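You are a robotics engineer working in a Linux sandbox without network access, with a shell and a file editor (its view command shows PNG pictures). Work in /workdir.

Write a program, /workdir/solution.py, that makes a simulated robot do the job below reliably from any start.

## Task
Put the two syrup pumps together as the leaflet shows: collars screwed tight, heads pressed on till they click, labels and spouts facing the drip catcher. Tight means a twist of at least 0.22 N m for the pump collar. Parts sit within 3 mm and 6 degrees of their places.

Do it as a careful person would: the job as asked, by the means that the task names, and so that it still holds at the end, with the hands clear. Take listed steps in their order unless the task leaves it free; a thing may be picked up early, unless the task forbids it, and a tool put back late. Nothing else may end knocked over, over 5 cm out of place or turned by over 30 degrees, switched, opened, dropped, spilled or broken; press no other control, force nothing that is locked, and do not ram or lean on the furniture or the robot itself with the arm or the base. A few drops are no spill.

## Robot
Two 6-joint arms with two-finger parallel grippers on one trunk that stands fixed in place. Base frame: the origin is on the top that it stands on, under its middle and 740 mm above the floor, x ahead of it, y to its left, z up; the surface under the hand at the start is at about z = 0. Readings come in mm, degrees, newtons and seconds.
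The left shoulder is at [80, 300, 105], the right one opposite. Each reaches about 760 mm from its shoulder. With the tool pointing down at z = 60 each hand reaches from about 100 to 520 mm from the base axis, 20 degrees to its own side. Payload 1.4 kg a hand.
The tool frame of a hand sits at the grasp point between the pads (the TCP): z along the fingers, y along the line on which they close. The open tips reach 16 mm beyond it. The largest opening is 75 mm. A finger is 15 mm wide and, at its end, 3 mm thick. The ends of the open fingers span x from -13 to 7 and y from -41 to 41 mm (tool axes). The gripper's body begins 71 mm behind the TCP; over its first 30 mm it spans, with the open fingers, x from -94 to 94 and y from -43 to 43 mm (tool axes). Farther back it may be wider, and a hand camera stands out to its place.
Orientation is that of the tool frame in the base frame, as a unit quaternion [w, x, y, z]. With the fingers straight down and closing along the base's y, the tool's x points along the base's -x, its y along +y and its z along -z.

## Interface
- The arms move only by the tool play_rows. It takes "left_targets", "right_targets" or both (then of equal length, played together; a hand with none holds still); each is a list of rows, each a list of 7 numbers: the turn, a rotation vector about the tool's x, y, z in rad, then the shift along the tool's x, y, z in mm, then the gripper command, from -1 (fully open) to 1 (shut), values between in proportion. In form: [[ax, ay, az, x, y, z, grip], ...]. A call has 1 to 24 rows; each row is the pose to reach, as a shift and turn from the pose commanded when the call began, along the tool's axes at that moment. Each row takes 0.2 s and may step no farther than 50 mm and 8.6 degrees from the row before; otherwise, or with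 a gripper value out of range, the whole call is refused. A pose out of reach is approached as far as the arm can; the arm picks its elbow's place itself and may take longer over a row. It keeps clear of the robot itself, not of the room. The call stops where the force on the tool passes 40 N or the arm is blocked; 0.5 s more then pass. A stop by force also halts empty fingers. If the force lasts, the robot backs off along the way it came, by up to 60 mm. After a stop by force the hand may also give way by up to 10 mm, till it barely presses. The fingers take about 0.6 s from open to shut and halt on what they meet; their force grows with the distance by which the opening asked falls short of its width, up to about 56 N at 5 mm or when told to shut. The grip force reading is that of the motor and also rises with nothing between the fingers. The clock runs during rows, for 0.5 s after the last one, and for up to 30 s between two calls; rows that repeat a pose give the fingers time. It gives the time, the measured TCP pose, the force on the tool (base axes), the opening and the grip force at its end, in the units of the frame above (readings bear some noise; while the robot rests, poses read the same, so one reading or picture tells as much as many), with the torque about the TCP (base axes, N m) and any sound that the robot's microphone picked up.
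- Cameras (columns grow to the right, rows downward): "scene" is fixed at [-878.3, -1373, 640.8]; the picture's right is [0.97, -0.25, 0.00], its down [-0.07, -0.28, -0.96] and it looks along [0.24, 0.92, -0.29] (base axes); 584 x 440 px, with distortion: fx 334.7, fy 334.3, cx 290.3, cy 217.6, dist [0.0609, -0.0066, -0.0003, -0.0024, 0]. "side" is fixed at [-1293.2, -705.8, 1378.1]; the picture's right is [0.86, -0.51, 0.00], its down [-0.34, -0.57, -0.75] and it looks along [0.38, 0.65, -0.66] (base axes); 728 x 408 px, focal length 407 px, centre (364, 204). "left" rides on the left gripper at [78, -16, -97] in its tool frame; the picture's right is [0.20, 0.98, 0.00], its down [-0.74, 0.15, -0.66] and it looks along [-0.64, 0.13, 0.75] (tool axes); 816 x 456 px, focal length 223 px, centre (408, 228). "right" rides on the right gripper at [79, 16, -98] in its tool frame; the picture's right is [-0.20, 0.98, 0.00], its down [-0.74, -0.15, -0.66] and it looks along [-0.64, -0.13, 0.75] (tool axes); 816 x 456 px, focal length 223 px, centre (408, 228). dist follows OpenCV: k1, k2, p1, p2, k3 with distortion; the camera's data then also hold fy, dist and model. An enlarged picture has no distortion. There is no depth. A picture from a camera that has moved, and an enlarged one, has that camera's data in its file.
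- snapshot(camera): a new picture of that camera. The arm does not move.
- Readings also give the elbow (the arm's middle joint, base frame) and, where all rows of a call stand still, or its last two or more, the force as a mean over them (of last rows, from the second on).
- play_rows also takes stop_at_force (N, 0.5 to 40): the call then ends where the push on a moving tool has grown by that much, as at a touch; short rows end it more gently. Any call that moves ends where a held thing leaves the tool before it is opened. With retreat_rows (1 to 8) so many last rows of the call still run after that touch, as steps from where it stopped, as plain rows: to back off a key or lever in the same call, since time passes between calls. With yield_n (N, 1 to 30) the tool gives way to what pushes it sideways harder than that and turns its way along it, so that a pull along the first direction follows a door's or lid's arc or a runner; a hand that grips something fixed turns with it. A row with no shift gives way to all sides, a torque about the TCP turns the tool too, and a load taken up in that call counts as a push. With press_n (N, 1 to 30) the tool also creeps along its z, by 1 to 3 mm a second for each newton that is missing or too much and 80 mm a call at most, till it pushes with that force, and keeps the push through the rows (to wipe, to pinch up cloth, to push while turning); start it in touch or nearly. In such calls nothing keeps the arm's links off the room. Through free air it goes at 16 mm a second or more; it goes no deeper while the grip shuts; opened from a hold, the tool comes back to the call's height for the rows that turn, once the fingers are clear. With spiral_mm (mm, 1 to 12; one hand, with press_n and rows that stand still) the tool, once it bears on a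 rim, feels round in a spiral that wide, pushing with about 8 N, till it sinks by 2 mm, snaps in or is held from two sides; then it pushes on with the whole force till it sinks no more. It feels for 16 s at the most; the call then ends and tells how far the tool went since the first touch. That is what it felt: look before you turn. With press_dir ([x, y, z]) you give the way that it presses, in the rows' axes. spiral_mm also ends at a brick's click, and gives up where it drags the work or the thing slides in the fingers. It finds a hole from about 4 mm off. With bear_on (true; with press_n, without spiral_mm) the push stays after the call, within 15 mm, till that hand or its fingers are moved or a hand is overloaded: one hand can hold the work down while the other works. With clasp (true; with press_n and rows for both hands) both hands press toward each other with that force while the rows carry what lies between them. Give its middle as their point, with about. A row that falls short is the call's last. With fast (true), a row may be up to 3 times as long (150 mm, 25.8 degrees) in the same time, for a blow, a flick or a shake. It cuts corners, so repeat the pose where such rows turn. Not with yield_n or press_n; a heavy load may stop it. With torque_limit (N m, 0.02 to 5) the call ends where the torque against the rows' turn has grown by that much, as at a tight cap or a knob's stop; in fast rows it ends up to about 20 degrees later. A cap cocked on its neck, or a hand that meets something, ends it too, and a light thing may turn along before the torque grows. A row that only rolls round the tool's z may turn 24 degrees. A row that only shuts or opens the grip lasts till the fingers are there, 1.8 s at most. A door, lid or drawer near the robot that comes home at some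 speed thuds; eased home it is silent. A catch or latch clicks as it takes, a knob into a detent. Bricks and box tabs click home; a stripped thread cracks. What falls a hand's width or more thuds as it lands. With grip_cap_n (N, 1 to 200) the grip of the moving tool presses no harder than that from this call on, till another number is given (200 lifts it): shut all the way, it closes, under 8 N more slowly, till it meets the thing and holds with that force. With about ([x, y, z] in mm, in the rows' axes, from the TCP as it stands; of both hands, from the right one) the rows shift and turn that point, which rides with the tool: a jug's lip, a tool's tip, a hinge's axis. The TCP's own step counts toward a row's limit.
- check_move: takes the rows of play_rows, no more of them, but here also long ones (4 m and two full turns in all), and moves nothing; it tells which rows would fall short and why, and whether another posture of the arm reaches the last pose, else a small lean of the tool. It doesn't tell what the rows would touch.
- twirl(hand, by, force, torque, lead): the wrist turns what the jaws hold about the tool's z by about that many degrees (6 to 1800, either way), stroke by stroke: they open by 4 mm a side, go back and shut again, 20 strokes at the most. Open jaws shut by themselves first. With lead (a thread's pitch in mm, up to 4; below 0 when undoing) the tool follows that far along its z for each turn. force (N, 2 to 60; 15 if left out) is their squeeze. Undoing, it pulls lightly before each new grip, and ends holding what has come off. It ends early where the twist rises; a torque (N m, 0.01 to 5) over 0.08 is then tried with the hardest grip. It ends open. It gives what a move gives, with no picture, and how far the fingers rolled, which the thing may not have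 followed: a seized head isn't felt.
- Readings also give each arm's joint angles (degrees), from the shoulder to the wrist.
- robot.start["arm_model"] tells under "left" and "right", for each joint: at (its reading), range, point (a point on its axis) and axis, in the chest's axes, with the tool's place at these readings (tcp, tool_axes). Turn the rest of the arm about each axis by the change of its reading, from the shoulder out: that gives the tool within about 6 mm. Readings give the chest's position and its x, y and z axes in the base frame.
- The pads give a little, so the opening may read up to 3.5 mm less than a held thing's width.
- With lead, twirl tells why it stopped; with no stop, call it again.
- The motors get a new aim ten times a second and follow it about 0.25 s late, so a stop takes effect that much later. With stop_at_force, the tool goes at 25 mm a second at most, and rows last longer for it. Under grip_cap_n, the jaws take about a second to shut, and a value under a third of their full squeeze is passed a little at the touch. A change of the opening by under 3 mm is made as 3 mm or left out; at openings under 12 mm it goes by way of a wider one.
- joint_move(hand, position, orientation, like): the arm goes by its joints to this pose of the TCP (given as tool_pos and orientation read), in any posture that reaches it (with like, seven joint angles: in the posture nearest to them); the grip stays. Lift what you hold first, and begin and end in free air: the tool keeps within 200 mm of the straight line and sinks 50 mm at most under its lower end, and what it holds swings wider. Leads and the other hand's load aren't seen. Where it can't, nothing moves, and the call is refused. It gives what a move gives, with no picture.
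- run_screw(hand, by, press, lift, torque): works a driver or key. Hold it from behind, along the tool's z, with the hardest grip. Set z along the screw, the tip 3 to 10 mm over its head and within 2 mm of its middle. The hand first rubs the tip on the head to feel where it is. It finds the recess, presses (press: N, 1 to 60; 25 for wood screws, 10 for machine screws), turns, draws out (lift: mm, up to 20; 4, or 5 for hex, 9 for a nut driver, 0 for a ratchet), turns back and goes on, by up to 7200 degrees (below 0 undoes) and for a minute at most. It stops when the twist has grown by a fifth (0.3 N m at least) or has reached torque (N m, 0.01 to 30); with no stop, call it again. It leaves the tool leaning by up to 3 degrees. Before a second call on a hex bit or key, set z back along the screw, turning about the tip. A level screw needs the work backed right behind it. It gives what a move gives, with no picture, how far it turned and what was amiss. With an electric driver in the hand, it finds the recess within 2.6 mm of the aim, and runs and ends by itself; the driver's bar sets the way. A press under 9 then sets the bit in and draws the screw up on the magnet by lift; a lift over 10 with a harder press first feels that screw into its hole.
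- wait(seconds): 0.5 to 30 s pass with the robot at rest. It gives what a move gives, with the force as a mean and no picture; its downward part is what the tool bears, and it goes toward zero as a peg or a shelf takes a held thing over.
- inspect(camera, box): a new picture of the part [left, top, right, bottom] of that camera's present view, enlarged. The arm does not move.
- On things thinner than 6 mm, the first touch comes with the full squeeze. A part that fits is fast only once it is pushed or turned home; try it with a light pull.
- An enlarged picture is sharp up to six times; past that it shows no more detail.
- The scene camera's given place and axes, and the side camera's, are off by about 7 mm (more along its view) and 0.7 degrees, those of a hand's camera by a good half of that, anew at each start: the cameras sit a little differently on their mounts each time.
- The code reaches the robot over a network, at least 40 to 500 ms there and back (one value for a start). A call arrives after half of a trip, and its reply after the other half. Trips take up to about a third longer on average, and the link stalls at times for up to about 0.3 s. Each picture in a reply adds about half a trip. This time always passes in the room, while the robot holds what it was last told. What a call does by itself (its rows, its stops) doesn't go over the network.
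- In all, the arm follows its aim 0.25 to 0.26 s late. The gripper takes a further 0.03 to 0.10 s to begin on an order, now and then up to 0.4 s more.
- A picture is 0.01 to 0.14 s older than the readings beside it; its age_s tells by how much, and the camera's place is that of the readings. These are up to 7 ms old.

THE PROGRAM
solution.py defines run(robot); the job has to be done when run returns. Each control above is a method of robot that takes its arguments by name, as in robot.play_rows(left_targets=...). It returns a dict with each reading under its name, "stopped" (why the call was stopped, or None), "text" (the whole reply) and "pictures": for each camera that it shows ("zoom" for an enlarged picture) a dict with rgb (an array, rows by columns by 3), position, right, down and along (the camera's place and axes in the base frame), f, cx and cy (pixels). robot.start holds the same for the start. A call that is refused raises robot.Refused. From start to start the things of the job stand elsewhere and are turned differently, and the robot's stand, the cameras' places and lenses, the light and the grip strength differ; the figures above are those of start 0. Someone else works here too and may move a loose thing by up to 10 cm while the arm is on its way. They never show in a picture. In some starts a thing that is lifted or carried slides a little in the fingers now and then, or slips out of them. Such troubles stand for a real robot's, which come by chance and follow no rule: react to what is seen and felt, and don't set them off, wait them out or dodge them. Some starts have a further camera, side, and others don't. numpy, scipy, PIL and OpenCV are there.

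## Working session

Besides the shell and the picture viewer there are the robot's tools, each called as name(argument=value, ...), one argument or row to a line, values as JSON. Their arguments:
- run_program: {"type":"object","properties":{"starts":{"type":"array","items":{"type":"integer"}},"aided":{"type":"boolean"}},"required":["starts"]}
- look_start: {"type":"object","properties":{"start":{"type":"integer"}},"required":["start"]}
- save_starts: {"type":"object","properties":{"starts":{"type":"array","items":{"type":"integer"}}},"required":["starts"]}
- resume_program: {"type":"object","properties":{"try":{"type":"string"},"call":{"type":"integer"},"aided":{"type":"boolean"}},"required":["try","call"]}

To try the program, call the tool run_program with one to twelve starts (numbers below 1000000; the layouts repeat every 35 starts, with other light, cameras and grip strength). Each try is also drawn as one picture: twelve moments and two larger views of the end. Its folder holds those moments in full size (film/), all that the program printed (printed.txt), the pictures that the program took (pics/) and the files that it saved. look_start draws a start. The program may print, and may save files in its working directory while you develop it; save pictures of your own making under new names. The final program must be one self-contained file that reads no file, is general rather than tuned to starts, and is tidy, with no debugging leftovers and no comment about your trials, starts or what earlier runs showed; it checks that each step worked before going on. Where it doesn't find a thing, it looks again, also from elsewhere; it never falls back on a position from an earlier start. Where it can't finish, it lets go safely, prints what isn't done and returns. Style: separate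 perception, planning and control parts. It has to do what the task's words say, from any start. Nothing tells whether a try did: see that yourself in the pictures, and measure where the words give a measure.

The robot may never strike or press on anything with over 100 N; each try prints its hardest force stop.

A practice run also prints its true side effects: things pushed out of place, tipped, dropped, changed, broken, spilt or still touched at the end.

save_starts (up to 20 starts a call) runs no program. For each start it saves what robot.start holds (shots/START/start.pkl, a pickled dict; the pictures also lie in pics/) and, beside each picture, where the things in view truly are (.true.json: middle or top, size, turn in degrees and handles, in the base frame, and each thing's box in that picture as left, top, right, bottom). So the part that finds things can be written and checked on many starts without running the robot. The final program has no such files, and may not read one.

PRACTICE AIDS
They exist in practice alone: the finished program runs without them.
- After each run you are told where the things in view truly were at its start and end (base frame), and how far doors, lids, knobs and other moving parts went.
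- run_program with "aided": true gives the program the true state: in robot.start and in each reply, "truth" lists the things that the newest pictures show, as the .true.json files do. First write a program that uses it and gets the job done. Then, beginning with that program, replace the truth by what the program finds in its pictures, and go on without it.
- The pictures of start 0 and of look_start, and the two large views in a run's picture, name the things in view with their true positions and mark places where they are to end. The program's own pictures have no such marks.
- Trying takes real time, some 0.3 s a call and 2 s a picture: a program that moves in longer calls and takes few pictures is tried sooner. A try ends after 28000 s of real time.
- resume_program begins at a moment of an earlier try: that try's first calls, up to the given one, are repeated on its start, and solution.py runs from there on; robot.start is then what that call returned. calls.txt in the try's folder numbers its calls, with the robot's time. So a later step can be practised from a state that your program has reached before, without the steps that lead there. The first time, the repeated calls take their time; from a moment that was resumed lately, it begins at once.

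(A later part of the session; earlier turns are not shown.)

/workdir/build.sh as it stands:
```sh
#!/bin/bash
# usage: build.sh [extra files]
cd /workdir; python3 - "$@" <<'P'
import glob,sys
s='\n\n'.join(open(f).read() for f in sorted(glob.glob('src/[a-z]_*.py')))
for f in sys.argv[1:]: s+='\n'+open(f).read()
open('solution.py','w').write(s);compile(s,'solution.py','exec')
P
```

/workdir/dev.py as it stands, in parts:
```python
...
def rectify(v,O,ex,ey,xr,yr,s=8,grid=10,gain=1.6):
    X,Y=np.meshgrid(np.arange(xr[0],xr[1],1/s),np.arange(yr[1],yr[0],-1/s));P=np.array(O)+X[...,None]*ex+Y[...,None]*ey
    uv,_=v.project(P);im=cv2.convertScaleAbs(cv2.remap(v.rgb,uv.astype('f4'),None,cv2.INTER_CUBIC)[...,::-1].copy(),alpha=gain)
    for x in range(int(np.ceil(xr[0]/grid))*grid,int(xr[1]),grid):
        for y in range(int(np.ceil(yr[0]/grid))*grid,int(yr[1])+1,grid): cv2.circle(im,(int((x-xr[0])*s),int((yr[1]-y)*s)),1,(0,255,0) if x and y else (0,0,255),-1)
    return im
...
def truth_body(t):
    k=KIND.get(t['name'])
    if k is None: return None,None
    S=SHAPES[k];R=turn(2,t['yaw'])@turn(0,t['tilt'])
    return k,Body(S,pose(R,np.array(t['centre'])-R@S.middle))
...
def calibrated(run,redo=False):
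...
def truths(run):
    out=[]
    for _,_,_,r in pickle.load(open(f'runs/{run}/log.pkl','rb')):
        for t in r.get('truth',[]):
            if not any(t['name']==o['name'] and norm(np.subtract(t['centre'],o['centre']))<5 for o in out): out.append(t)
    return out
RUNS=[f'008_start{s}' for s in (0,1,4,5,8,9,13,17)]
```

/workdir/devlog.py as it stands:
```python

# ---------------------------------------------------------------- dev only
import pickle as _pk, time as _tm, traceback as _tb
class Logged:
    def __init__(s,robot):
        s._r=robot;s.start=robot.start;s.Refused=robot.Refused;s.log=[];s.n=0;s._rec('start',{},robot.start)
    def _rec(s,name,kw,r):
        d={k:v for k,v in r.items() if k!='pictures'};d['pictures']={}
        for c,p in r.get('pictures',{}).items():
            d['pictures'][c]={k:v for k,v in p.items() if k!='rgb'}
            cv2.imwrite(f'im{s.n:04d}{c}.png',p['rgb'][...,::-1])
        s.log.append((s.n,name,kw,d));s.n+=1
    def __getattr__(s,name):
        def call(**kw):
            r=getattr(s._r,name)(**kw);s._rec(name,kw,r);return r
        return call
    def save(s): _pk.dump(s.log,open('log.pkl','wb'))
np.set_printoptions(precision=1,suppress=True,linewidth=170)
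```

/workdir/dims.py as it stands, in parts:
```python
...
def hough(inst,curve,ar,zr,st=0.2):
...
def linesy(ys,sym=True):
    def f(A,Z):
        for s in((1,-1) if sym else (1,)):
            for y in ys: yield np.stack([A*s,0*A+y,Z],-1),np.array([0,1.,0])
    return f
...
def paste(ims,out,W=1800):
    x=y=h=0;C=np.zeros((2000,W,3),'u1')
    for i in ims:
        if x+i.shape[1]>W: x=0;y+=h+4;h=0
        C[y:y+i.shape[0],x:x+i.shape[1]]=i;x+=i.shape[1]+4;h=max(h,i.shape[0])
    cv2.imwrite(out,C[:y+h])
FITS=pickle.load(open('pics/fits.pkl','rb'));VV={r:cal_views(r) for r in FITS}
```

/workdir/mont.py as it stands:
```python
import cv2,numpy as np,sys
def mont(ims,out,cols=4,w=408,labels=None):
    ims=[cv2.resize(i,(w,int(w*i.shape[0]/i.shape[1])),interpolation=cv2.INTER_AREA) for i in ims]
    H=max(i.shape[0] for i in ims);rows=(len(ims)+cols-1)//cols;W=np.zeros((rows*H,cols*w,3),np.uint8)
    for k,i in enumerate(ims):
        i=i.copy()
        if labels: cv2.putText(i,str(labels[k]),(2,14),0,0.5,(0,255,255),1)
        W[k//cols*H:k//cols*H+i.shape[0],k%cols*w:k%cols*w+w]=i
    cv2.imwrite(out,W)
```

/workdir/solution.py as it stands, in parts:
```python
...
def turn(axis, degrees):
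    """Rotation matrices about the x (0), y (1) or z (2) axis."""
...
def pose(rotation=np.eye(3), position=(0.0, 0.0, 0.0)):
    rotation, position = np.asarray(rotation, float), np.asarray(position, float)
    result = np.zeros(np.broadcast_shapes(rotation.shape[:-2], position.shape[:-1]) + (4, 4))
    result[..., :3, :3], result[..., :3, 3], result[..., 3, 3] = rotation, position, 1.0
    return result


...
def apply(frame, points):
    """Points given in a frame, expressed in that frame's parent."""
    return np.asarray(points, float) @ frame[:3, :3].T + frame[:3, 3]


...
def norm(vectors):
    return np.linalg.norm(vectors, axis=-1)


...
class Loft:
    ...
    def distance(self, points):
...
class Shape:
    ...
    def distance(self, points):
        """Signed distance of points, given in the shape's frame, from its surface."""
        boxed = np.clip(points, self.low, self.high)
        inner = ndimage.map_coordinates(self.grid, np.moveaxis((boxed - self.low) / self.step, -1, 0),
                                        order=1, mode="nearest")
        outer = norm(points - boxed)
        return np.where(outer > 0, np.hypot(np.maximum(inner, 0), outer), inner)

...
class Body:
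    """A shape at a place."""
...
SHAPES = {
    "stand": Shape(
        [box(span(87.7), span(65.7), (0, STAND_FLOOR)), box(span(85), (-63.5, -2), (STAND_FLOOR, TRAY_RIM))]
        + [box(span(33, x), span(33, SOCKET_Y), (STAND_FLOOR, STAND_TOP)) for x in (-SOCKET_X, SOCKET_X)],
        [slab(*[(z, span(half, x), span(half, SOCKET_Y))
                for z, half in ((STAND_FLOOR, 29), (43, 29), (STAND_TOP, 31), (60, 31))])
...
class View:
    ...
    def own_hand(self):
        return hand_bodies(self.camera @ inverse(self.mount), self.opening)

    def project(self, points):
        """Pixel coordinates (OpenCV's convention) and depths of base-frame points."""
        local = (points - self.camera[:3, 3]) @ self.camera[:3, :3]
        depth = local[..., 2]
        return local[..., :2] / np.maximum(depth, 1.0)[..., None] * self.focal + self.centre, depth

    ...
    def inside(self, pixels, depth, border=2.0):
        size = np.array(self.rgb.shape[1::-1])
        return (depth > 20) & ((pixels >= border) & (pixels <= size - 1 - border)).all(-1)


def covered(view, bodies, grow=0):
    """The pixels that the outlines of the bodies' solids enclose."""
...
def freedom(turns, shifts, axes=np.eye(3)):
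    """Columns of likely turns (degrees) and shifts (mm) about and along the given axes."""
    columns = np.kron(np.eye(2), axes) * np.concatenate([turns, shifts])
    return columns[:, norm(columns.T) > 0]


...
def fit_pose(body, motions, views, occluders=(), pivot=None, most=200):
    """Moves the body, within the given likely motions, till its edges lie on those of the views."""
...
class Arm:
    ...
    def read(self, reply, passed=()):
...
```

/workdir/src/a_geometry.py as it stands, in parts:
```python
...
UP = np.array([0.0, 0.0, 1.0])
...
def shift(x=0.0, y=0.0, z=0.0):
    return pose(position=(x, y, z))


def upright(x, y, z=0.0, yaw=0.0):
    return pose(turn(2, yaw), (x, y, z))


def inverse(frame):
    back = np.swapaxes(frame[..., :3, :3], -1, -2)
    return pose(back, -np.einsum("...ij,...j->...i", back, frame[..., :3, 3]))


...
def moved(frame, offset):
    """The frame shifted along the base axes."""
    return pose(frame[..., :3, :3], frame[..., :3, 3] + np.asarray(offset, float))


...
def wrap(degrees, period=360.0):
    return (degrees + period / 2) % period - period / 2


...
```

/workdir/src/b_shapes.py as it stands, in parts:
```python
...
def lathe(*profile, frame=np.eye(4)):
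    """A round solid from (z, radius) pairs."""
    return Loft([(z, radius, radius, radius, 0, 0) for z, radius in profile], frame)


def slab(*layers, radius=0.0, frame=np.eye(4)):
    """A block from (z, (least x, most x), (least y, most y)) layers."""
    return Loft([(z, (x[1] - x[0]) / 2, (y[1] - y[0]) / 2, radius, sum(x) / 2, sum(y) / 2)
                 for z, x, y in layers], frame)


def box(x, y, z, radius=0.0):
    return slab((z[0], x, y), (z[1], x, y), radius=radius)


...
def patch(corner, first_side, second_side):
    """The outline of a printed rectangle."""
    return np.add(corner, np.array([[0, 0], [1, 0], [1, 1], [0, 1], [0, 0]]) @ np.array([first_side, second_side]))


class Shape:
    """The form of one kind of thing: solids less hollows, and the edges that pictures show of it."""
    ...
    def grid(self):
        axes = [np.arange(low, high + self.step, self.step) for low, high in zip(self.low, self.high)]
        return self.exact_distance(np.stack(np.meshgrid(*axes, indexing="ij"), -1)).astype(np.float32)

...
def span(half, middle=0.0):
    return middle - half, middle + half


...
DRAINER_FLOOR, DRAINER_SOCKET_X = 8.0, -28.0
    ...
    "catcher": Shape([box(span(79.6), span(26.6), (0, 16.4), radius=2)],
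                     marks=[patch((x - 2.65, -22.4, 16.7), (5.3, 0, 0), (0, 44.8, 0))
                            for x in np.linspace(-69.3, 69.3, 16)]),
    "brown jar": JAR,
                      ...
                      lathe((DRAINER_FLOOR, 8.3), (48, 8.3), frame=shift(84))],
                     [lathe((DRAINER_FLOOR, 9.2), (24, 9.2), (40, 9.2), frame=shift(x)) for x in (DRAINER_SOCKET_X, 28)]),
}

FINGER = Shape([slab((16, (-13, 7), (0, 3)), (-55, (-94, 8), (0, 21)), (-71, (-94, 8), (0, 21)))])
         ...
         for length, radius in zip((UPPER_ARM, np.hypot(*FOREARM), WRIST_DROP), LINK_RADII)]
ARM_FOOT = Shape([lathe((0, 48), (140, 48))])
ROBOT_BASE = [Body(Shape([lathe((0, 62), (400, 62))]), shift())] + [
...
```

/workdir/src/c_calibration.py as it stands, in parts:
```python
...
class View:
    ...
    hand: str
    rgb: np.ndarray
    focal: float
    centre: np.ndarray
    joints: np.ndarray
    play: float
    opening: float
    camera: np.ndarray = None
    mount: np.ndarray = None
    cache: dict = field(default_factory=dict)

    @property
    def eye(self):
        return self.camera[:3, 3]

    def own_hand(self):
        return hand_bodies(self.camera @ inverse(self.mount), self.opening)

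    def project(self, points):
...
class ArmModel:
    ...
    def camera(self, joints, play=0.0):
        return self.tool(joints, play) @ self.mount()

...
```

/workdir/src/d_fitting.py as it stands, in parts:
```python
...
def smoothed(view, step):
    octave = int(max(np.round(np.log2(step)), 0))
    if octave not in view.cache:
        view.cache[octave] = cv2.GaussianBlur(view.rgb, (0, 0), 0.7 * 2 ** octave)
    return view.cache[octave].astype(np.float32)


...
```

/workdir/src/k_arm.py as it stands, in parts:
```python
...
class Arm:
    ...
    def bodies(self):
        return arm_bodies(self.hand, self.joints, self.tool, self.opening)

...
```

View /workdir/pics/a.png

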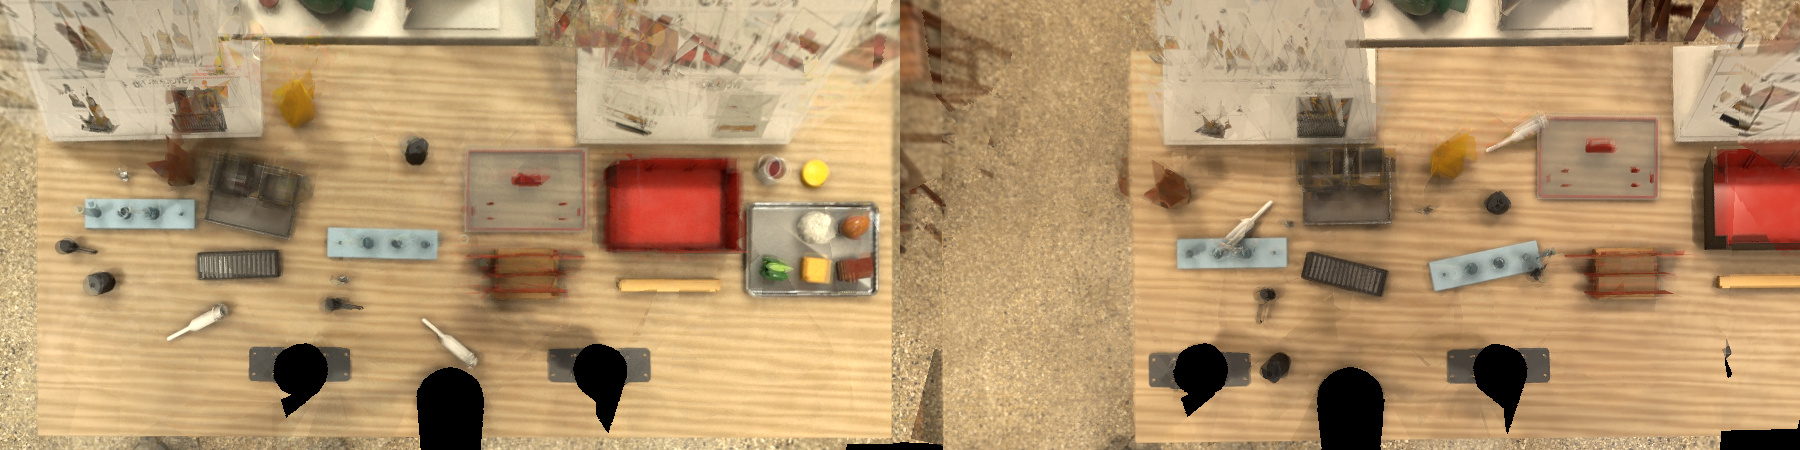

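```bash
cd /workdir
cat >> dev.py <<'E'
def aligned_truth(run):
    p=f'pics/al_{run}.pkl'
    if not os.path.exists(p):
        V,M=calibrated(run);B=[truth_body(t) for t in truths(run)];B=[(k,b) for k,b in B if k];a=[];c=[]
        for k,b in B:
            if k in('collar','head','catcher'):
                f=fit_pose(b,freedom([.3,.3,2],[8,8,2]),V);a.append(b.middle);c.append(apply(f.pose,b.shape.middle))
        a,c=np.array(a),np.array(c);a0,c0=a.mean(0),c.mean(0);u,w=(a-a0)[:,:2],(c-c0)[:,:2]
        R=turn(2,np.degrees(np.arctan2((u[:,0]*w[:,1]-u[:,1]*w[:,0]).sum(),(u*w).sum())));G=pose(R,c0-R@a0);print(run,'rigid residual',np.abs(apply(G,a)-c).max(0))
        pickle.dump((G,[(k,G@b.pose) for k,b in B]),open(p,'wb'))
    G,L=pickle.load(open(p,'rb'));return G,[(k,Body(SHAPES[k],T)) for k,T in L]
E
cat > t.py <<'E'
exec(open('dev.py').read())
import collections
S=collections.defaultdict(list)
def feat(c):
    l=np.log(c+4.);return np.stack([l.mean(-1),l[...,0]-l[...,1],l[...,1]-l[...,2]],-1)
for run in RUNS:
    V,M=calibrated(run);G,B=aligned_truth(run);refs=[]
    X,Y=np.meshgrid(np.arange(0,440,8.),np.arange(-430,430,8.));P=np.stack([X,Y,0*X],-1).reshape(-1,3)
    for v in V:
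        m=covered(v,v.own_hand()+v.robot,3);F=feat(cv2.GaussianBlur(v.rgb,(0,0),0.7).astype('f4'))
        def pick(P):
            uv,d=v.project(P);u=np.round(uv[v.inside(uv,d)]).astype(int);u=u[~m[u[:,1],u[:,0]]];return F[u[:,1],u[:,0]]
        ref=np.median(pick(P),0);refs.append(ref)
        free=np.min([b.distance(P) for k,b in B],0)>20
        m0=m.copy();m|=covered(v,[b for k,b in B],1);S['table'].append(pick(P[free&(P[:,1]>-50)&(P[:,0]>130)&(P[:,0]<420)])[::10]-ref);m=m0
        for k,b in B:
            if norm(b.middle-v.eye)>600: continue
            pts={'plunger':[[0,0,z] for z in range(40,70,4)],'barrel':[[0,0,z] for z in range(70,130,4)],'head':[[0,0,20]],'collar':[[8,0,20],[-8,0,20],[0,8,20]],'spring':[[0,0,z] for z in range(5,28,3)],'drainer':[[x,y,8] for x in(-60,0,60) for y in(-18,18)],'stand':[[x,y,8] for x in(-46,46) for y in(-40,30)],'catcher':[[x,0,17] for x in range(-70,70,7)]}.get(k,[[0,0,z] for z in range(20,110,10)])
            S[k].append(pick(apply(b.pose,np.array(pts,float)))-ref)
            if k=='plunger': S['piston'].append(pick(apply(b.pose,np.array([[6,0,20],[-6,0,20],[0,6,20],[0,-6,20]],float)))-ref)
    print(run,np.mean(refs,0),np.std(refs,0))
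for k,v in S.items():
    v=np.vstack(v);print('%-10s'%k,len(v),*[np.percentile(v[:,i],[3,20,50,80,97]) for i in range(3)])
E
python3 t.py
```

```text
008_start0 rigid residual [0.47 0.44 0.99]
008_start0 [4.54 0.24 0.37] [0.14 0.02 0.01]
008_start1 rigid residual [0.19 0.46 0.65]
008_start1 [4.68 0.23 0.37] [0.08 0.02 0.01]
008_start4 rigid residual [0.69 1.7  0.77]
008_start4 [4.68 0.19 0.34] [0.11 0.02 0.01]
008_start5 rigid residual [6.47 2.24 0.54]
008_start5 [4.59 0.22 0.35] [0.08 0.02 0.02]
008_start8 rigid residual [0.73 0.45 0.97]
008_start8 [4.6  0.25 0.37] [0.12 0.02 0.01]
008_start9 rigid residual [6.66 1.78 0.76]
008_start9 [4.72 0.22 0.33] [0.14 0.01 0.01]
008_start13 rigid residual [1.47 1.17 0.65]
008_start13 [4.73 0.23 0.35] [0.07 0.01 0.01]
008_start17 rigid residual [0.52 0.79 0.56]
008_start17 [4.53 0.25 0.36] [0.08 0.02 0.01]
table      5236 [-0.23 -0.03  0.09  0.19  0.3 ] [-0.05 -0.01  0.    0.02  0.04] [-0.08 -0.01  0.01  0.03  0.05]
stand      153 [-1.28 -0.52 -0.37 -0.12  0.68] [-0.18 -0.12 -0.08 -0.06  0.01] [-0.27 -0.19 -0.16 -0.12  0.03]
catcher    679 [-1.03 -0.65 -0.35  0.24  0.86] [-0.22 -0.16 -0.12 -0.09 -0.05] [-0.33 -0.23 -0.2  -0.17 -0.11]
brown jar  343 [-2.71 -1.2  -1.04 -0.81 -0.1 ] [-0.03  0.33  0.4   0.45  0.63] [-0.1   0.14  0.33  0.44  0.6 ]
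barrel     1226 [0.03 0.33 0.49 0.59 0.71] [-0.16 -0.14 -0.13 -0.12 -0.1 ] [-0.21 -0.2  -0.18 -0.17 -0.14]
spring     575 [-1.03 -0.62 -0.37  0.09  0.68] [-0.19 -0.14 -0.08 -0.03  0.02] [-0.28 -0.2  -0.13 -0.06  0.03]
honey jar  375 [-1.76 -0.7  -0.58 -0.46  0.08] [-0.07  0.16  0.18  0.2   0.27] [-0.09  1.03  1.19  1.39  1.84]
plunger    594 [-0.11  0.14  0.27  0.37  0.5 ] [-0.16 -0.14 -0.12 -0.1  -0.07] [-0.21 -0.18 -0.16 -0.14 -0.12]
piston     326 [-0.87 -0.41 -0.2   0.08  0.35] [-0.55 -0.46 -0.36 -0.16 -0.1 ] [-0.32 -0.3  -0.28 -0.19 -0.15]
collar     241 [-2.38 -0.97 -0.7  -0.31  0.18] [-0.18 -0.15 -0.14 -0.12 -0.06] [-0.27 -0.24 -0.22 -0.2  -0.14]
head       75 [-1.22 -0.91 -0.68 -0.37  0.  ] [-0.17 -0.15 -0.13 -0.11 -0.08] [-0.25 -0.24 -0.22 -0.2  -0.19]
drainer    484 [-0.38  0.14  0.23  0.33  0.44] [-0.3  -0.29 -0.28 -0.26 -0.14] [-0.32 -0.31 -0.3  -0.29 -0.19]
```

```bash
cd /workdir && cat > t.py <<'E'
exec(open('dims.py').read().replace("FITS=pickle","#"))
I=[]
for run in ('008_start0','008_start1','008_start9'):
    V,M=calibrated(run);G,B=aligned_truth(run)
    t=[t for t in truths(run) if t['name']=='leaflet'][0];I.append((G@upright(*t['centre'][:2],0,t['yaw']),V))
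v=I[1][1];T=I[1][0]
ims=[]
for x in (210,-210):
  c=sorted(v,key=lambda v:-abs(apply(inverse(T),v.eye)[0]-x)*v.inside(*v.project(apply(T,[x,0,130])),40)*v.inside(*v.project(apply(T,[x,-90,0])),5))
  for w in c[:2]: ims.append(rectify(w,apply(T,[x,0,0]),T[:3,1],UP,(-120,120),(-20,290),s=1.8,grid=20,gain=1.2))
ims.append(hough([(np.eye(4),v)],linesy([-380,-370,-360,360,370,380],False),(10,110),(-6,30),st=0.5))
paste(ims,'pics/a.png')
E
python3 t.py
```

```text
(92.5,-0.5)1.00  (24.0,2.5)0.66  (17.5,-5.5)0.58  (37.5,18.5)0.52  (28.5,7.5)0.50  (31.0,10.5)0.49
```

View /workdir/pics/a.png

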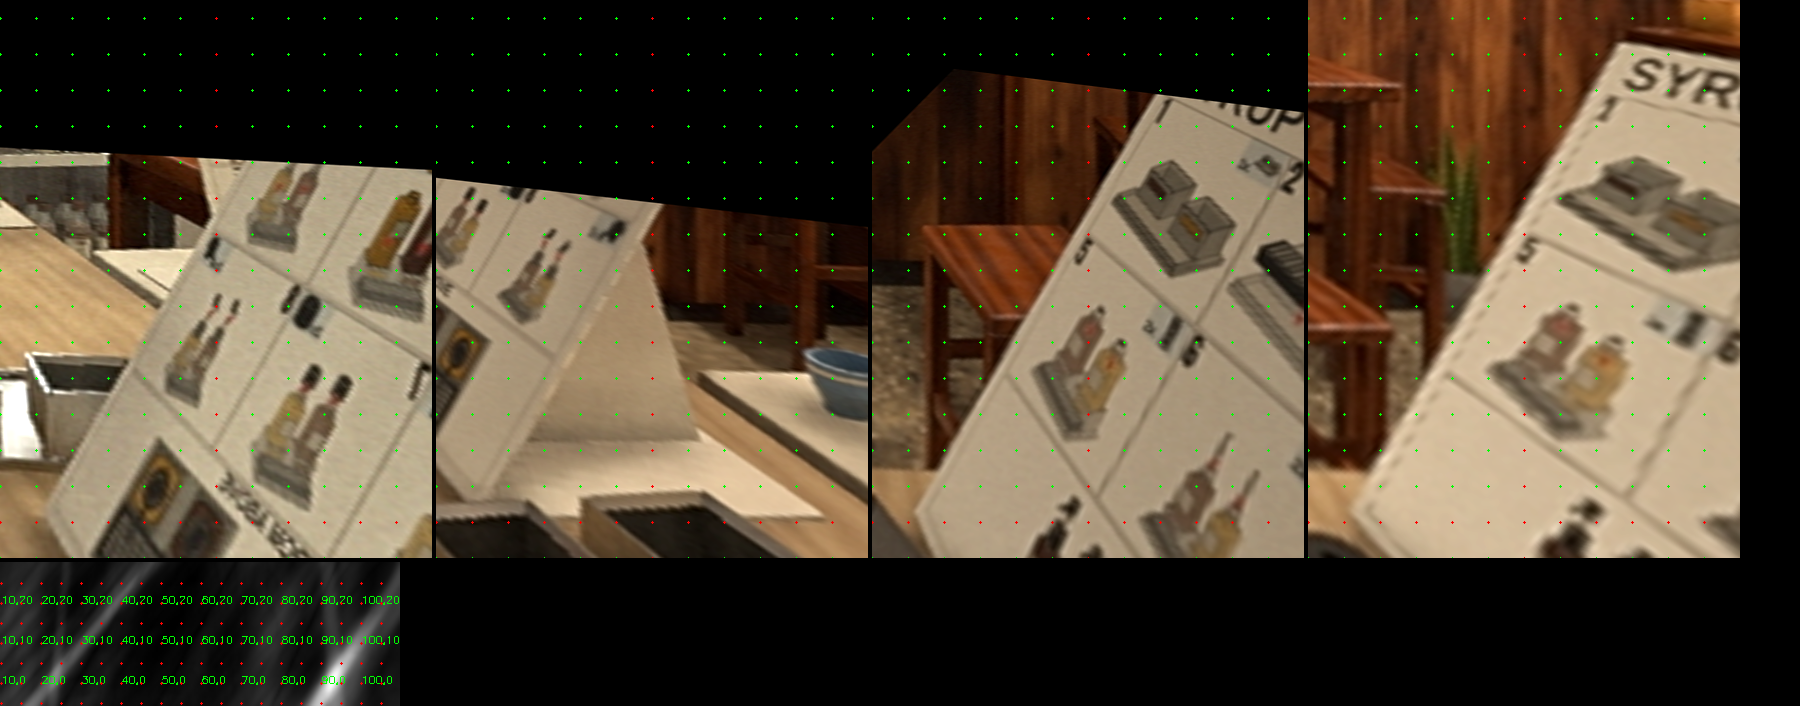

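```bash
cd /workdir && python3 - <<'E'
s=open('src/b_shapes.py').read()
s=s.replace('''for x in (DRAINER_SOCKET_X, 28)]),
}''','''for x in (DRAINER_SOCKET_X, 28)]),
    "leaflet": Shape([slab((3, span(210), (-97, -91)), (265, span(210), (53, 59))), box(span(210), span(96), (0, 3))]),
}''')
s=s.replace('''                     marks=[patch((x - 2.65, -22.4, 16.7), (5.3, 0, 0), (0, 44.8, 0))
                            for x in np.linspace(-69.3, 69.3, 16)]),''','''                     marks=[np.array([[x - 2.2, y, 16.7], [x + 2.2, y, 16.7]])
                            for x in np.linspace(-69.3, 69.3, 16) for y in (-22.4, 22.4)]
                     + [np.array([[x, -22, 16.7], [x, 22, 16.7]]) for x in (-72, 72)]),''')
s=s.replace("ARM_FOOT = Shape([lathe((0, 48), (140, 48))])","ARM_FOOT = Shape([lathe((0, 46), (140, 46)), box(span(38), span(102), (0, 3))])")
open('src/b_shapes.py','w').write(s)
s=open('src/c_calibration.py').read()
s=s.replace("    mount: np.ndarray = None\n","    mount: np.ndarray = None\n    robot: list = ()\n")
open('src/c_calibration.py','w').write(s)
E
cat > src/e_finding.py <<'E'
# ======================================================================================
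# Perception: finding things by their colours
# ======================================================================================

TABLE, GREY, WHITE, DARK, BLUE, BROWN, YELLOW = range(7)
LEVELS = np.array([4.0, 9.0, 15.0, 22.0, 30.0, 42.0, 56.0, 72.0, 95.0, 120.0])
CELL = 3.0
WORK_AREA = np.array([[-39.0, -780.0], [720.0, 840.0]])


@dataclass(frozen=True)
class Look:
    """How a kind of thing shows: its colour, the angle after which it looks alike, and its tilts at rest."""
    colour: int
    period: float
    tilts: tuple = (0,)
    least_support: float = 0.4


LOOKS = {
    "leaflet": Look(GREY, 360, least_support=0.25),
    "brown jar": Look(BROWN, 90, least_support=0.2),
    "honey jar": Look(YELLOW, 90, least_support=0.2),
    "stand": Look(GREY, 360, least_support=0.36),
    "drainer": Look(BLUE, 360, least_support=0.3),
    "catcher": Look(GREY, 180),
    "barrel": Look(WHITE, 0, (85,)),
    "plunger": Look(WHITE, 0, (0, 94)),
    "collar": Look(DARK, 0, (0, 180, 90)),
    "head": Look(DARK, 360, (0, 180, 110, -110)),
    "spring": Look(GREY, 0, (0, 90), 0.35),
}


def resting(kind, tilt=0.0, x=0.0, y=0.0, yaw=0.0):
    """The pose of a thing that lies on the table with its middle over (x, y)."""
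    shape = SHAPES[kind]
    rotation = turn(2, yaw) @ turn(1 if kind == "head" else 0, tilt)
    middle = rotation @ shape.middle
    return pose(rotation, (x - middle[0], y - middle[1], -(shape.surface @ rotation[2]).min()))


def ramp(values, low, high):
    return np.clip((values - low) / (high - low), 0, 1)


def tones(view):
    """Brightness, redness and yellowness of each pixel, on logarithmic scales."""
    red, green, blue = np.moveaxis(np.log(smoothed(view, 1) + 4), -1, 0)
    return np.stack([(red + green + blue) / 3, red - green, green - blue], -1)


def robot_mask(view):
    if "robot" not in view.cache:
        view.cache["robot"] = covered(view, [*view.own_hand(), *view.robot], 3)
    return view.cache["robot"]


def table_tone(view):
    """The typical tone of the table in a view."""
    pixels, depth = view.project(np.mgrid[0:440:8, -430:430:8, 0:1].reshape(3, -1).T.astype(float))
    column, row = np.round(pixels[view.inside(pixels, depth)]).astype(int).T
    free = ~robot_mask(view)[row, column]
    samples = tones(view)[row[free], column[free]] if free.sum() > 50 else tones(view)[::4, ::4].reshape(-1, 3)
    warm = samples[(np.abs(samples[:, 1] - 0.23) < 0.14) & (np.abs(samples[:, 2] - 0.37) < 0.14)]
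    return np.median(warm if len(warm) > len(samples) / 5 else samples, 0)


def colour_shares(view):
    """How far each pixel has each of the colours, judged against the table's tone."""
    bright, red, yellow = np.moveaxis(tones(view) - table_tone(view), -1, 0)
    blue = ramp(-red, 0.19, 0.25)
    grey = ramp(-0.55 * red - 0.83 * yellow, 0.05, 0.15) * (1 - blue)
    return np.stack([1 - ramp(np.hypot(red, yellow), 0.06, 0.14), grey, grey * ramp(bright, -0.5, 0.1),
                     grey * ramp(-bright, -0.45, 0.1), blue,
                     ramp(red, 0.12, 0.25) * ramp(-red, -0.9, -0.7) * ramp(-yellow, -0.9, -0.65),
                     ramp(yellow, 0.5, 0.8) * ramp(-red, -0.6, -0.4)], -1).astype(np.float32)


class Evidence:
    """The colours that several views agree on, at each cell and level over a part of the table."""

    def __init__(self, views, hidden=(), area=WORK_AREA):
        self.corner, self.size = area[0], ((area[1] - area[0]) / CELL).astype(int)
        cells = np.moveaxis(np.indices(self.size), 0, -1) * CELL + self.corner
        sums = np.zeros((len(LEVELS), *self.size, 8), np.float32)
        for view in views:
            free = np.float32(~(robot_mask(view) | covered(view, hidden, 2)))[..., None]
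            shares = np.concatenate([colour_shares(view) * free, free], -1)
            slant = np.hypot(norm(cells - view.eye[:2]), view.eye[2])
            ahead = (cells - view.eye[:2]) @ view.camera[:2, 2] + (40 - view.eye[2]) * view.camera[2, 2] > 60
            weight = np.float32(ahead * np.minimum(1, 400 / slant) ** 3 * np.minimum(1, view.eye[2] / slant / 0.6))
            lens = np.array([[view.focal, 0, view.centre[0]], [0, view.focal, view.centre[1]], [0, 0, 1]])
            for level, total in zip(LEVELS, sums):
                plane = np.column_stack([(0, CELL, 0), (CELL, 0, 0), np.append(self.corner, level) - view.eye])
                total += weight[..., None] * cv2.warpPerspective(
                    shares, lens @ view.camera[:3, :3].T @ plane, tuple(map(int, self.size[::-1])),
                    flags=cv2.INTER_LINEAR | cv2.WARP_INVERSE_MAP)
        self.seen = sums[..., 7]
        self.shares = np.moveaxis(sums[..., :7] / (self.seen[..., None] + 0.02), -1, 0)

    def _sample(self, volume, cells, offsets):
        """Values of a volume at offsets (x, y in mm and a level's number) from each cell."""
        where = np.clip(cells[:, None] + np.round(offsets[:, :2] / CELL).astype(int), 0, self.size - 1)
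        return volume[offsets[:, 2].astype(int), where[..., 0], where[..., 1]]

    def candidates(self, kind, tilt, count, lift=0.0):
        """The best places, as (score, pose), where the kind's colour fills its form and stops around it."""
        look, body = LOOKS[kind], Body(SHAPES[kind], moved(resting(kind, tilt), (0, 0, lift)))
        inner, outer = template(kind, tilt, lift)
        volume = self.shares[look.colour] ** 2
        stride = max(int(body.shape.radius / 45), 1)
        core = inner[np.argmin(norm(inner[:, :2]) + 0.01 * inner[:, 2])]
        reach = int(norm(core[:2]) / CELL) + 1
        likely = ndimage.maximum_filter(volume[int(core[2])], 2 * reach + 1) > 0.12
        cells = np.argwhere(likely[::stride, ::stride]) * stride
        period = look.period or (360 if tilt % 180 else 1)
        found = []
        for yaw in np.arange(0, period, np.clip(500 / body.shape.radius, 4, 15)):
            spin = turn(2, yaw).T
            filled = self._sample(volume, cells, inner[::6] @ spin).mean(1)
            best = np.argsort(-filled)[:1500]
            score = (self._sample(volume, cells[best], inner @ spin).mean(1)
                     - self._sample(volume, cells[best], outer @ spin).mean(1))
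            found += [(score[k], *cells[best[k]] * CELL + self.corner, yaw) for k in np.argsort(-score)[:300]]
        found, chosen = np.array(sorted(found, reverse=True)).reshape(-1, 4), []
        while len(found) and len(chosen) < count and found[0, 0] > 0.08:
            score, x, y, yaw = found[0]
            chosen.append((score, moved(resting(kind, tilt, x, y, yaw), (0, 0, lift))))
            found = found[(norm(found[:, 1:3] - (x, y)) > 0.6 * body.shape.radius)
                          | (np.abs(wrap(found[:, 3] - yaw, period)) > 50)]
        return chosen

    def clutter(self, known):
        """A body that encloses all that is neither bare table nor one of the known bodies."""
        cells = np.moveaxis(np.indices(self.size), 0, -1) * CELL + self.corner
        explained = np.zeros(self.size, np.uint8)
        for body in known:
            for skin in body.shape.skins:
                outline = np.round((apply(body.pose, skin)[:, :2] - self.corner) / CELL).astype(np.int32)
                cv2.fillConvexPoly(explained, cv2.convexHull(np.ascontiguousarray(outline[:, ::-1])), 1)
        filled = np.logical_and.accumulate(self.shares[TABLE, :7] < 0.25) & ~ndimage.binary_dilation(explained, iterations=4)
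        filled = ndimage.binary_opening(filled, np.ones((1, 4, 4)))[:, ::2, ::2]
        heights = np.where(filled, LEVELS[:7, None, None] + 5, -1).max(0)
        return Body(Relief(heights, 2 * CELL), shift(*cells[0, 0]))


class Relief(Shape):
    """A shape given by its height over each cell of a grid."""

    def __init__(self, heights, step):
        levels = np.arange(0, 96, step)
        self.heights, self.step = heights, step
        self.grid = np.float32((ndimage.distance_transform_edt(levels > heights[..., None]) - 0.5) * step)
        self.low, self.high = np.zeros(3), (np.array(self.grid.shape) - 1) * step


@lru_cache(maxsize=None)
def template(kind, tilt, lift):
    """Offsets (x, y, level's number) that lie within a resting thing, and just around it."""
    shape, frame = SHAPES[kind], moved(resting(kind, tilt), (0, 0, lift))
    ticks = np.linspace(-1, 1, 81) * (shape.radius + 12)
    offsets = np.stack(np.meshgrid(ticks, ticks, np.arange(len(LEVELS)), indexing="ij"), -1).reshape(-1, 3)
    points = apply(inverse(frame), np.column_stack([offsets[:, :2], LEVELS[offsets[:, 2].astype(int)]]))
    distance = np.min([solid.distance(points) for solid in shape.solids], 0)
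    inside = distance < (1.0 if kind in ("leaflet", "spring") else -0.5)
    levels = np.unique(offsets[inside, 2])
    footprint = np.repeat(distance.reshape(-1, len(LEVELS)).min(1), len(LEVELS))
    around = (footprint > 4) & (footprint < 12) & np.isin(offsets[:, 2], levels[:3])
    if kind == "plunger":
        inside &= points[:, 2] > 24
        around = (distance > 3) & (distance < 8) & (points[:, 2] > 24)
    pick = np.random.default_rng(0).choice
    return offsets[pick(np.flatnonzero(inside), 120)], offsets[pick(np.flatnonzero(around), 120)]
E
cat > t.py <<'E'
exec(open('dev.py').read())
for run in RUNS[int(sys.argv[1]):int(sys.argv[2])]:
    V,M=calibrated(run);G,B=aligned_truth(run);t=time.time();E=Evidence(V);print(run,'%.1fs'%(time.time()-t))
    for k,l in LOOKS.items():
        t=time.time();C=E.candidates(k,l.tilts[0],5,8 if k=='plunger' else 0);s='%-9s %.1fs'%(k,time.time()-t)
        for sc,T in C:
            b=Body(SHAPES[k],T);d=min([norm((o.middle-b.middle)[:2]) for kk,o in B if kk==k],default=999)
            f=fit_pose(b,freedom([.3,.3,5],[4,4,2]),sorted(V,key=lambda v:norm(v.eye-b.middle))[:9],most=100)
            s+=' | %.2f %.2f %s'%(sc,f.support,'OK%.0f'%d if d<15 else '(%d,%d)'%tuple(b.middle[:2]))
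        print(s)
E
python3 t.py 2 5
```

```text
008_start4 1.2s
leaflet   1.2s | 0.62 0.18 (516,-585) | 0.60 0.24 (231,-780) | 0.54 0.31 (636,45) | 0.53 0.26 (381,-780) | 0.52 0.21 (576,495)
brown jar 0.2s | 0.55 0.54 OK10 | 0.32 0.30 (264,-780) | 0.22 0.22 (336,-780) | 0.21 0.27 (267,-90)
honey jar 0.2s | 0.61 0.35 OK1 | 0.27 0.22 (441,-726)
stand     1.0s | 0.63 0.23 (351,-672) | 0.60 0.19 (597,-318) | 0.54 0.25 (327,-684) | 0.50 0.16 (585,-468) | 0.50 0.15 (603,-306)
drainer   0.7s | 0.90 0.52 OK3 | 0.88 0.64 OK6 | 0.83 0.54 OK5 | 0.78 0.46 OK5 | 0.65 0.38 (309,66)
catcher   0.5s | 0.92 0.82 OK4 | 0.63 0.45 (369,405) | 0.56 0.22 (597,-279) | 0.53 0.37 (369,-669) | 0.52 0.37 (537,-330)
barrel    0.7s | 0.91 0.74 OK3 | 0.91 0.67 OK3 | 0.60 0.26 (528,-669) | 0.59 0.27 (522,-321) | 0.54 0.28 (522,-461)
plunger   0.0s | 0.21 0.12 (558,-675) | 0.20 0.40 (561,435) | 0.20 0.26 (543,-384) | 0.20 0.23 (543,-321) | 0.19 0.25 (558,384)
collar    0.0s | 0.68 0.78 OK8 | 0.59 0.72 OK5 | 0.44 0.23 (228,-663) | 0.42 0.24 (228,-753) | 0.41 0.24 (351,339)
head      0.4s | 0.71 0.29 (243,681) | 0.70 0.75 OK5 | 0.70 0.31 (480,66) | 0.70 0.27 (255,699) | 0.70 0.28 (492,51)
spring    0.0s | 0.44 0.22 (168,489) | 0.36 0.39 (87,-39) | 0.35 0.29 (534,390) | 0.30 0.20 (525,-267) | 0.28 0.31 (522,-411)
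008_start5 0.9s
leaflet   1.0s | 0.55 0.16 (501,285) | 0.55 0.23 (471,-780) | 0.52 0.15 (711,-240) | 0.51 0.20 (546,450) | 0.49 0.23 (711,525)
brown jar 0.1s | 0.60 0.33 OK7 | 0.24 0.15 (102,414) | 0.20 0.33 (612,786)
honey jar 0.1s | 0.57 0.43 OK10
stand     0.9s | 0.58 0.24 (579,-522) | 0.53 0.22 (573,138) | 0.48 0.14 (579,-498) | 0.47 0.15 (585,450) | 0.47 0.20 (615,-528)
drainer   0.5s | 0.88 0.60 OK5 | 0.87 0.48 OK3 | 0.84 0.61 OK9 | 0.82 0.53 OK6 | 0.59 0.30 (285,-144)
catcher   0.6s | 0.53 0.27 (576,-483) | 0.51 0.38 (519,159) | 0.48 0.35 (528,423) | 0.47 0.26 (561,102) | 0.43 0.36 (522,297)
barrel    0.8s | 0.82 0.66 OK4 | 0.79 0.67 OK6 | 0.64 0.29 (516,438) | 0.59 0.28 (507,252) | 0.58 0.28 (504,-525)
plunger   0.0s | 0.25 0.37 (528,417) | 0.23 0.25 (528,84) | 0.22 0.21 (549,498) | 0.20 0.33 (528,243) | 0.17 0.16 (678,285)
collar    0.0s | 0.58 0.72 OK7 | 0.50 0.39 (75,111) | 0.42 0.35 (519,174) | 0.40 0.26 (429,180) | 0.38 0.26 (66,129)
head      0.4s | 0.69 0.28 (468,480) | 0.68 0.25 (468,456) | 0.67 0.22 (450,447) | 0.67 0.23 (432,480) | 0.65 0.27 (432,459)
spring    0.0s | 0.44 0.25 (219,270) | 0.43 0.23 (222,282) | 0.39 0.35 (219,258) | 0.32 0.32 (513,393) | 0.29 0.37 (513,405)
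008_start8 0.8s
leaflet   1.0s | 0.59 0.17 (546,270) | 0.56 0.20 (531,525) | 0.52 0.15 (711,-240) | 0.52 0.22 (471,-780) | 0.49 0.61 (606,375)
brown jar 0.1s | 0.43 0.36 OK3 | 0.18 0.42 (627,834) | 0.17 0.23 (303,-555) | 0.17 0.26 (255,-288) | 0.15 0.12 (411,-360)
honey jar 0.1s | 0.62 0.48 OK2
stand     0.9s | 0.65 0.38 OK4 | 0.59 0.26 (579,-522) | 0.50 0.23 (585,240) | 0.48 0.14 (585,-498) | 0.47 0.17 (621,-528)
drainer   0.6s | 0.83 0.44 OK1 | 0.81 0.52 OK1 | 0.80 0.57 OK0 | 0.78 0.50 OK0 | 0.55 0.27 (231,366)
catcher   0.5s | 0.66 0.43 (351,207) | 0.54 0.29 (576,-486) | 0.50 0.39 (531,252) | 0.49 0.23 (579,198) | 0.48 0.39 (519,-522)
barrel    0.8s | 0.63 0.31 (519,528) | 0.61 0.31 (519,339) | 0.58 0.28 (522,579) | 0.56 0.29 (507,-525) | 0.55 0.24 (504,-477)
plunger   0.0s | 0.81 0.61 OK1 | 0.28 0.34 (534,510) | 0.26 0.38 (537,336) | 0.21 0.21 (549,591) | 0.20 0.32 (543,453)
collar    0.0s | 0.54 0.66 OK5 | 0.42 0.38 (252,228) | 0.41 0.39 (537,297) | 0.36 0.42 (531,273) | 0.36 0.23 (345,270)
head      0.4s | 0.68 0.27 (387,546) | 0.68 0.26 (411,552) | 0.66 0.25 (375,564) | 0.66 0.25 (411,576) | 0.64 0.28 (393,585)
spring    0.0s | 0.54 0.25 (168,495) | 0.47 0.37 (117,465) | 0.45 0.24 (330,-144) | 0.40 0.29 (321,-150) | 0.39 0.27 (141,480)
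```

```bash
cd /workdir && ls && cat build.sh && wc -l src/*.py
```

```text
ba0.py
ba1.py
build.sh
design.py
dev.py
devlog.py
dims.py
exp1.py
exp2.py
fit1.py
kin0.py
mont.py
old
pics
refit.py
runs
shots
solution.py
src
start0
summ.py
t.py
t2.py
#!/bin/bash
# usage: build.sh [extra files]
cd /workdir; python3 - "$@" <<'P'
import glob,sys
s='\n\n'.join(open(f).read() for f in sorted(glob.glob('src/[a-z]_*.py')))
for f in sys.argv[1:]: s+='\n'+open(f).read()
open('solution.py','w').write(s);compile(s,'solution.py','exec')
P
  183 src/a_geometry.py
  271 src/b_shapes.py
  231 src/c_calibration.py
  121 src/d_fitting.py
  174 src/e_finding.py
  110 src/g_paths.py
   81 src/k_arm.py
 1171 total
```

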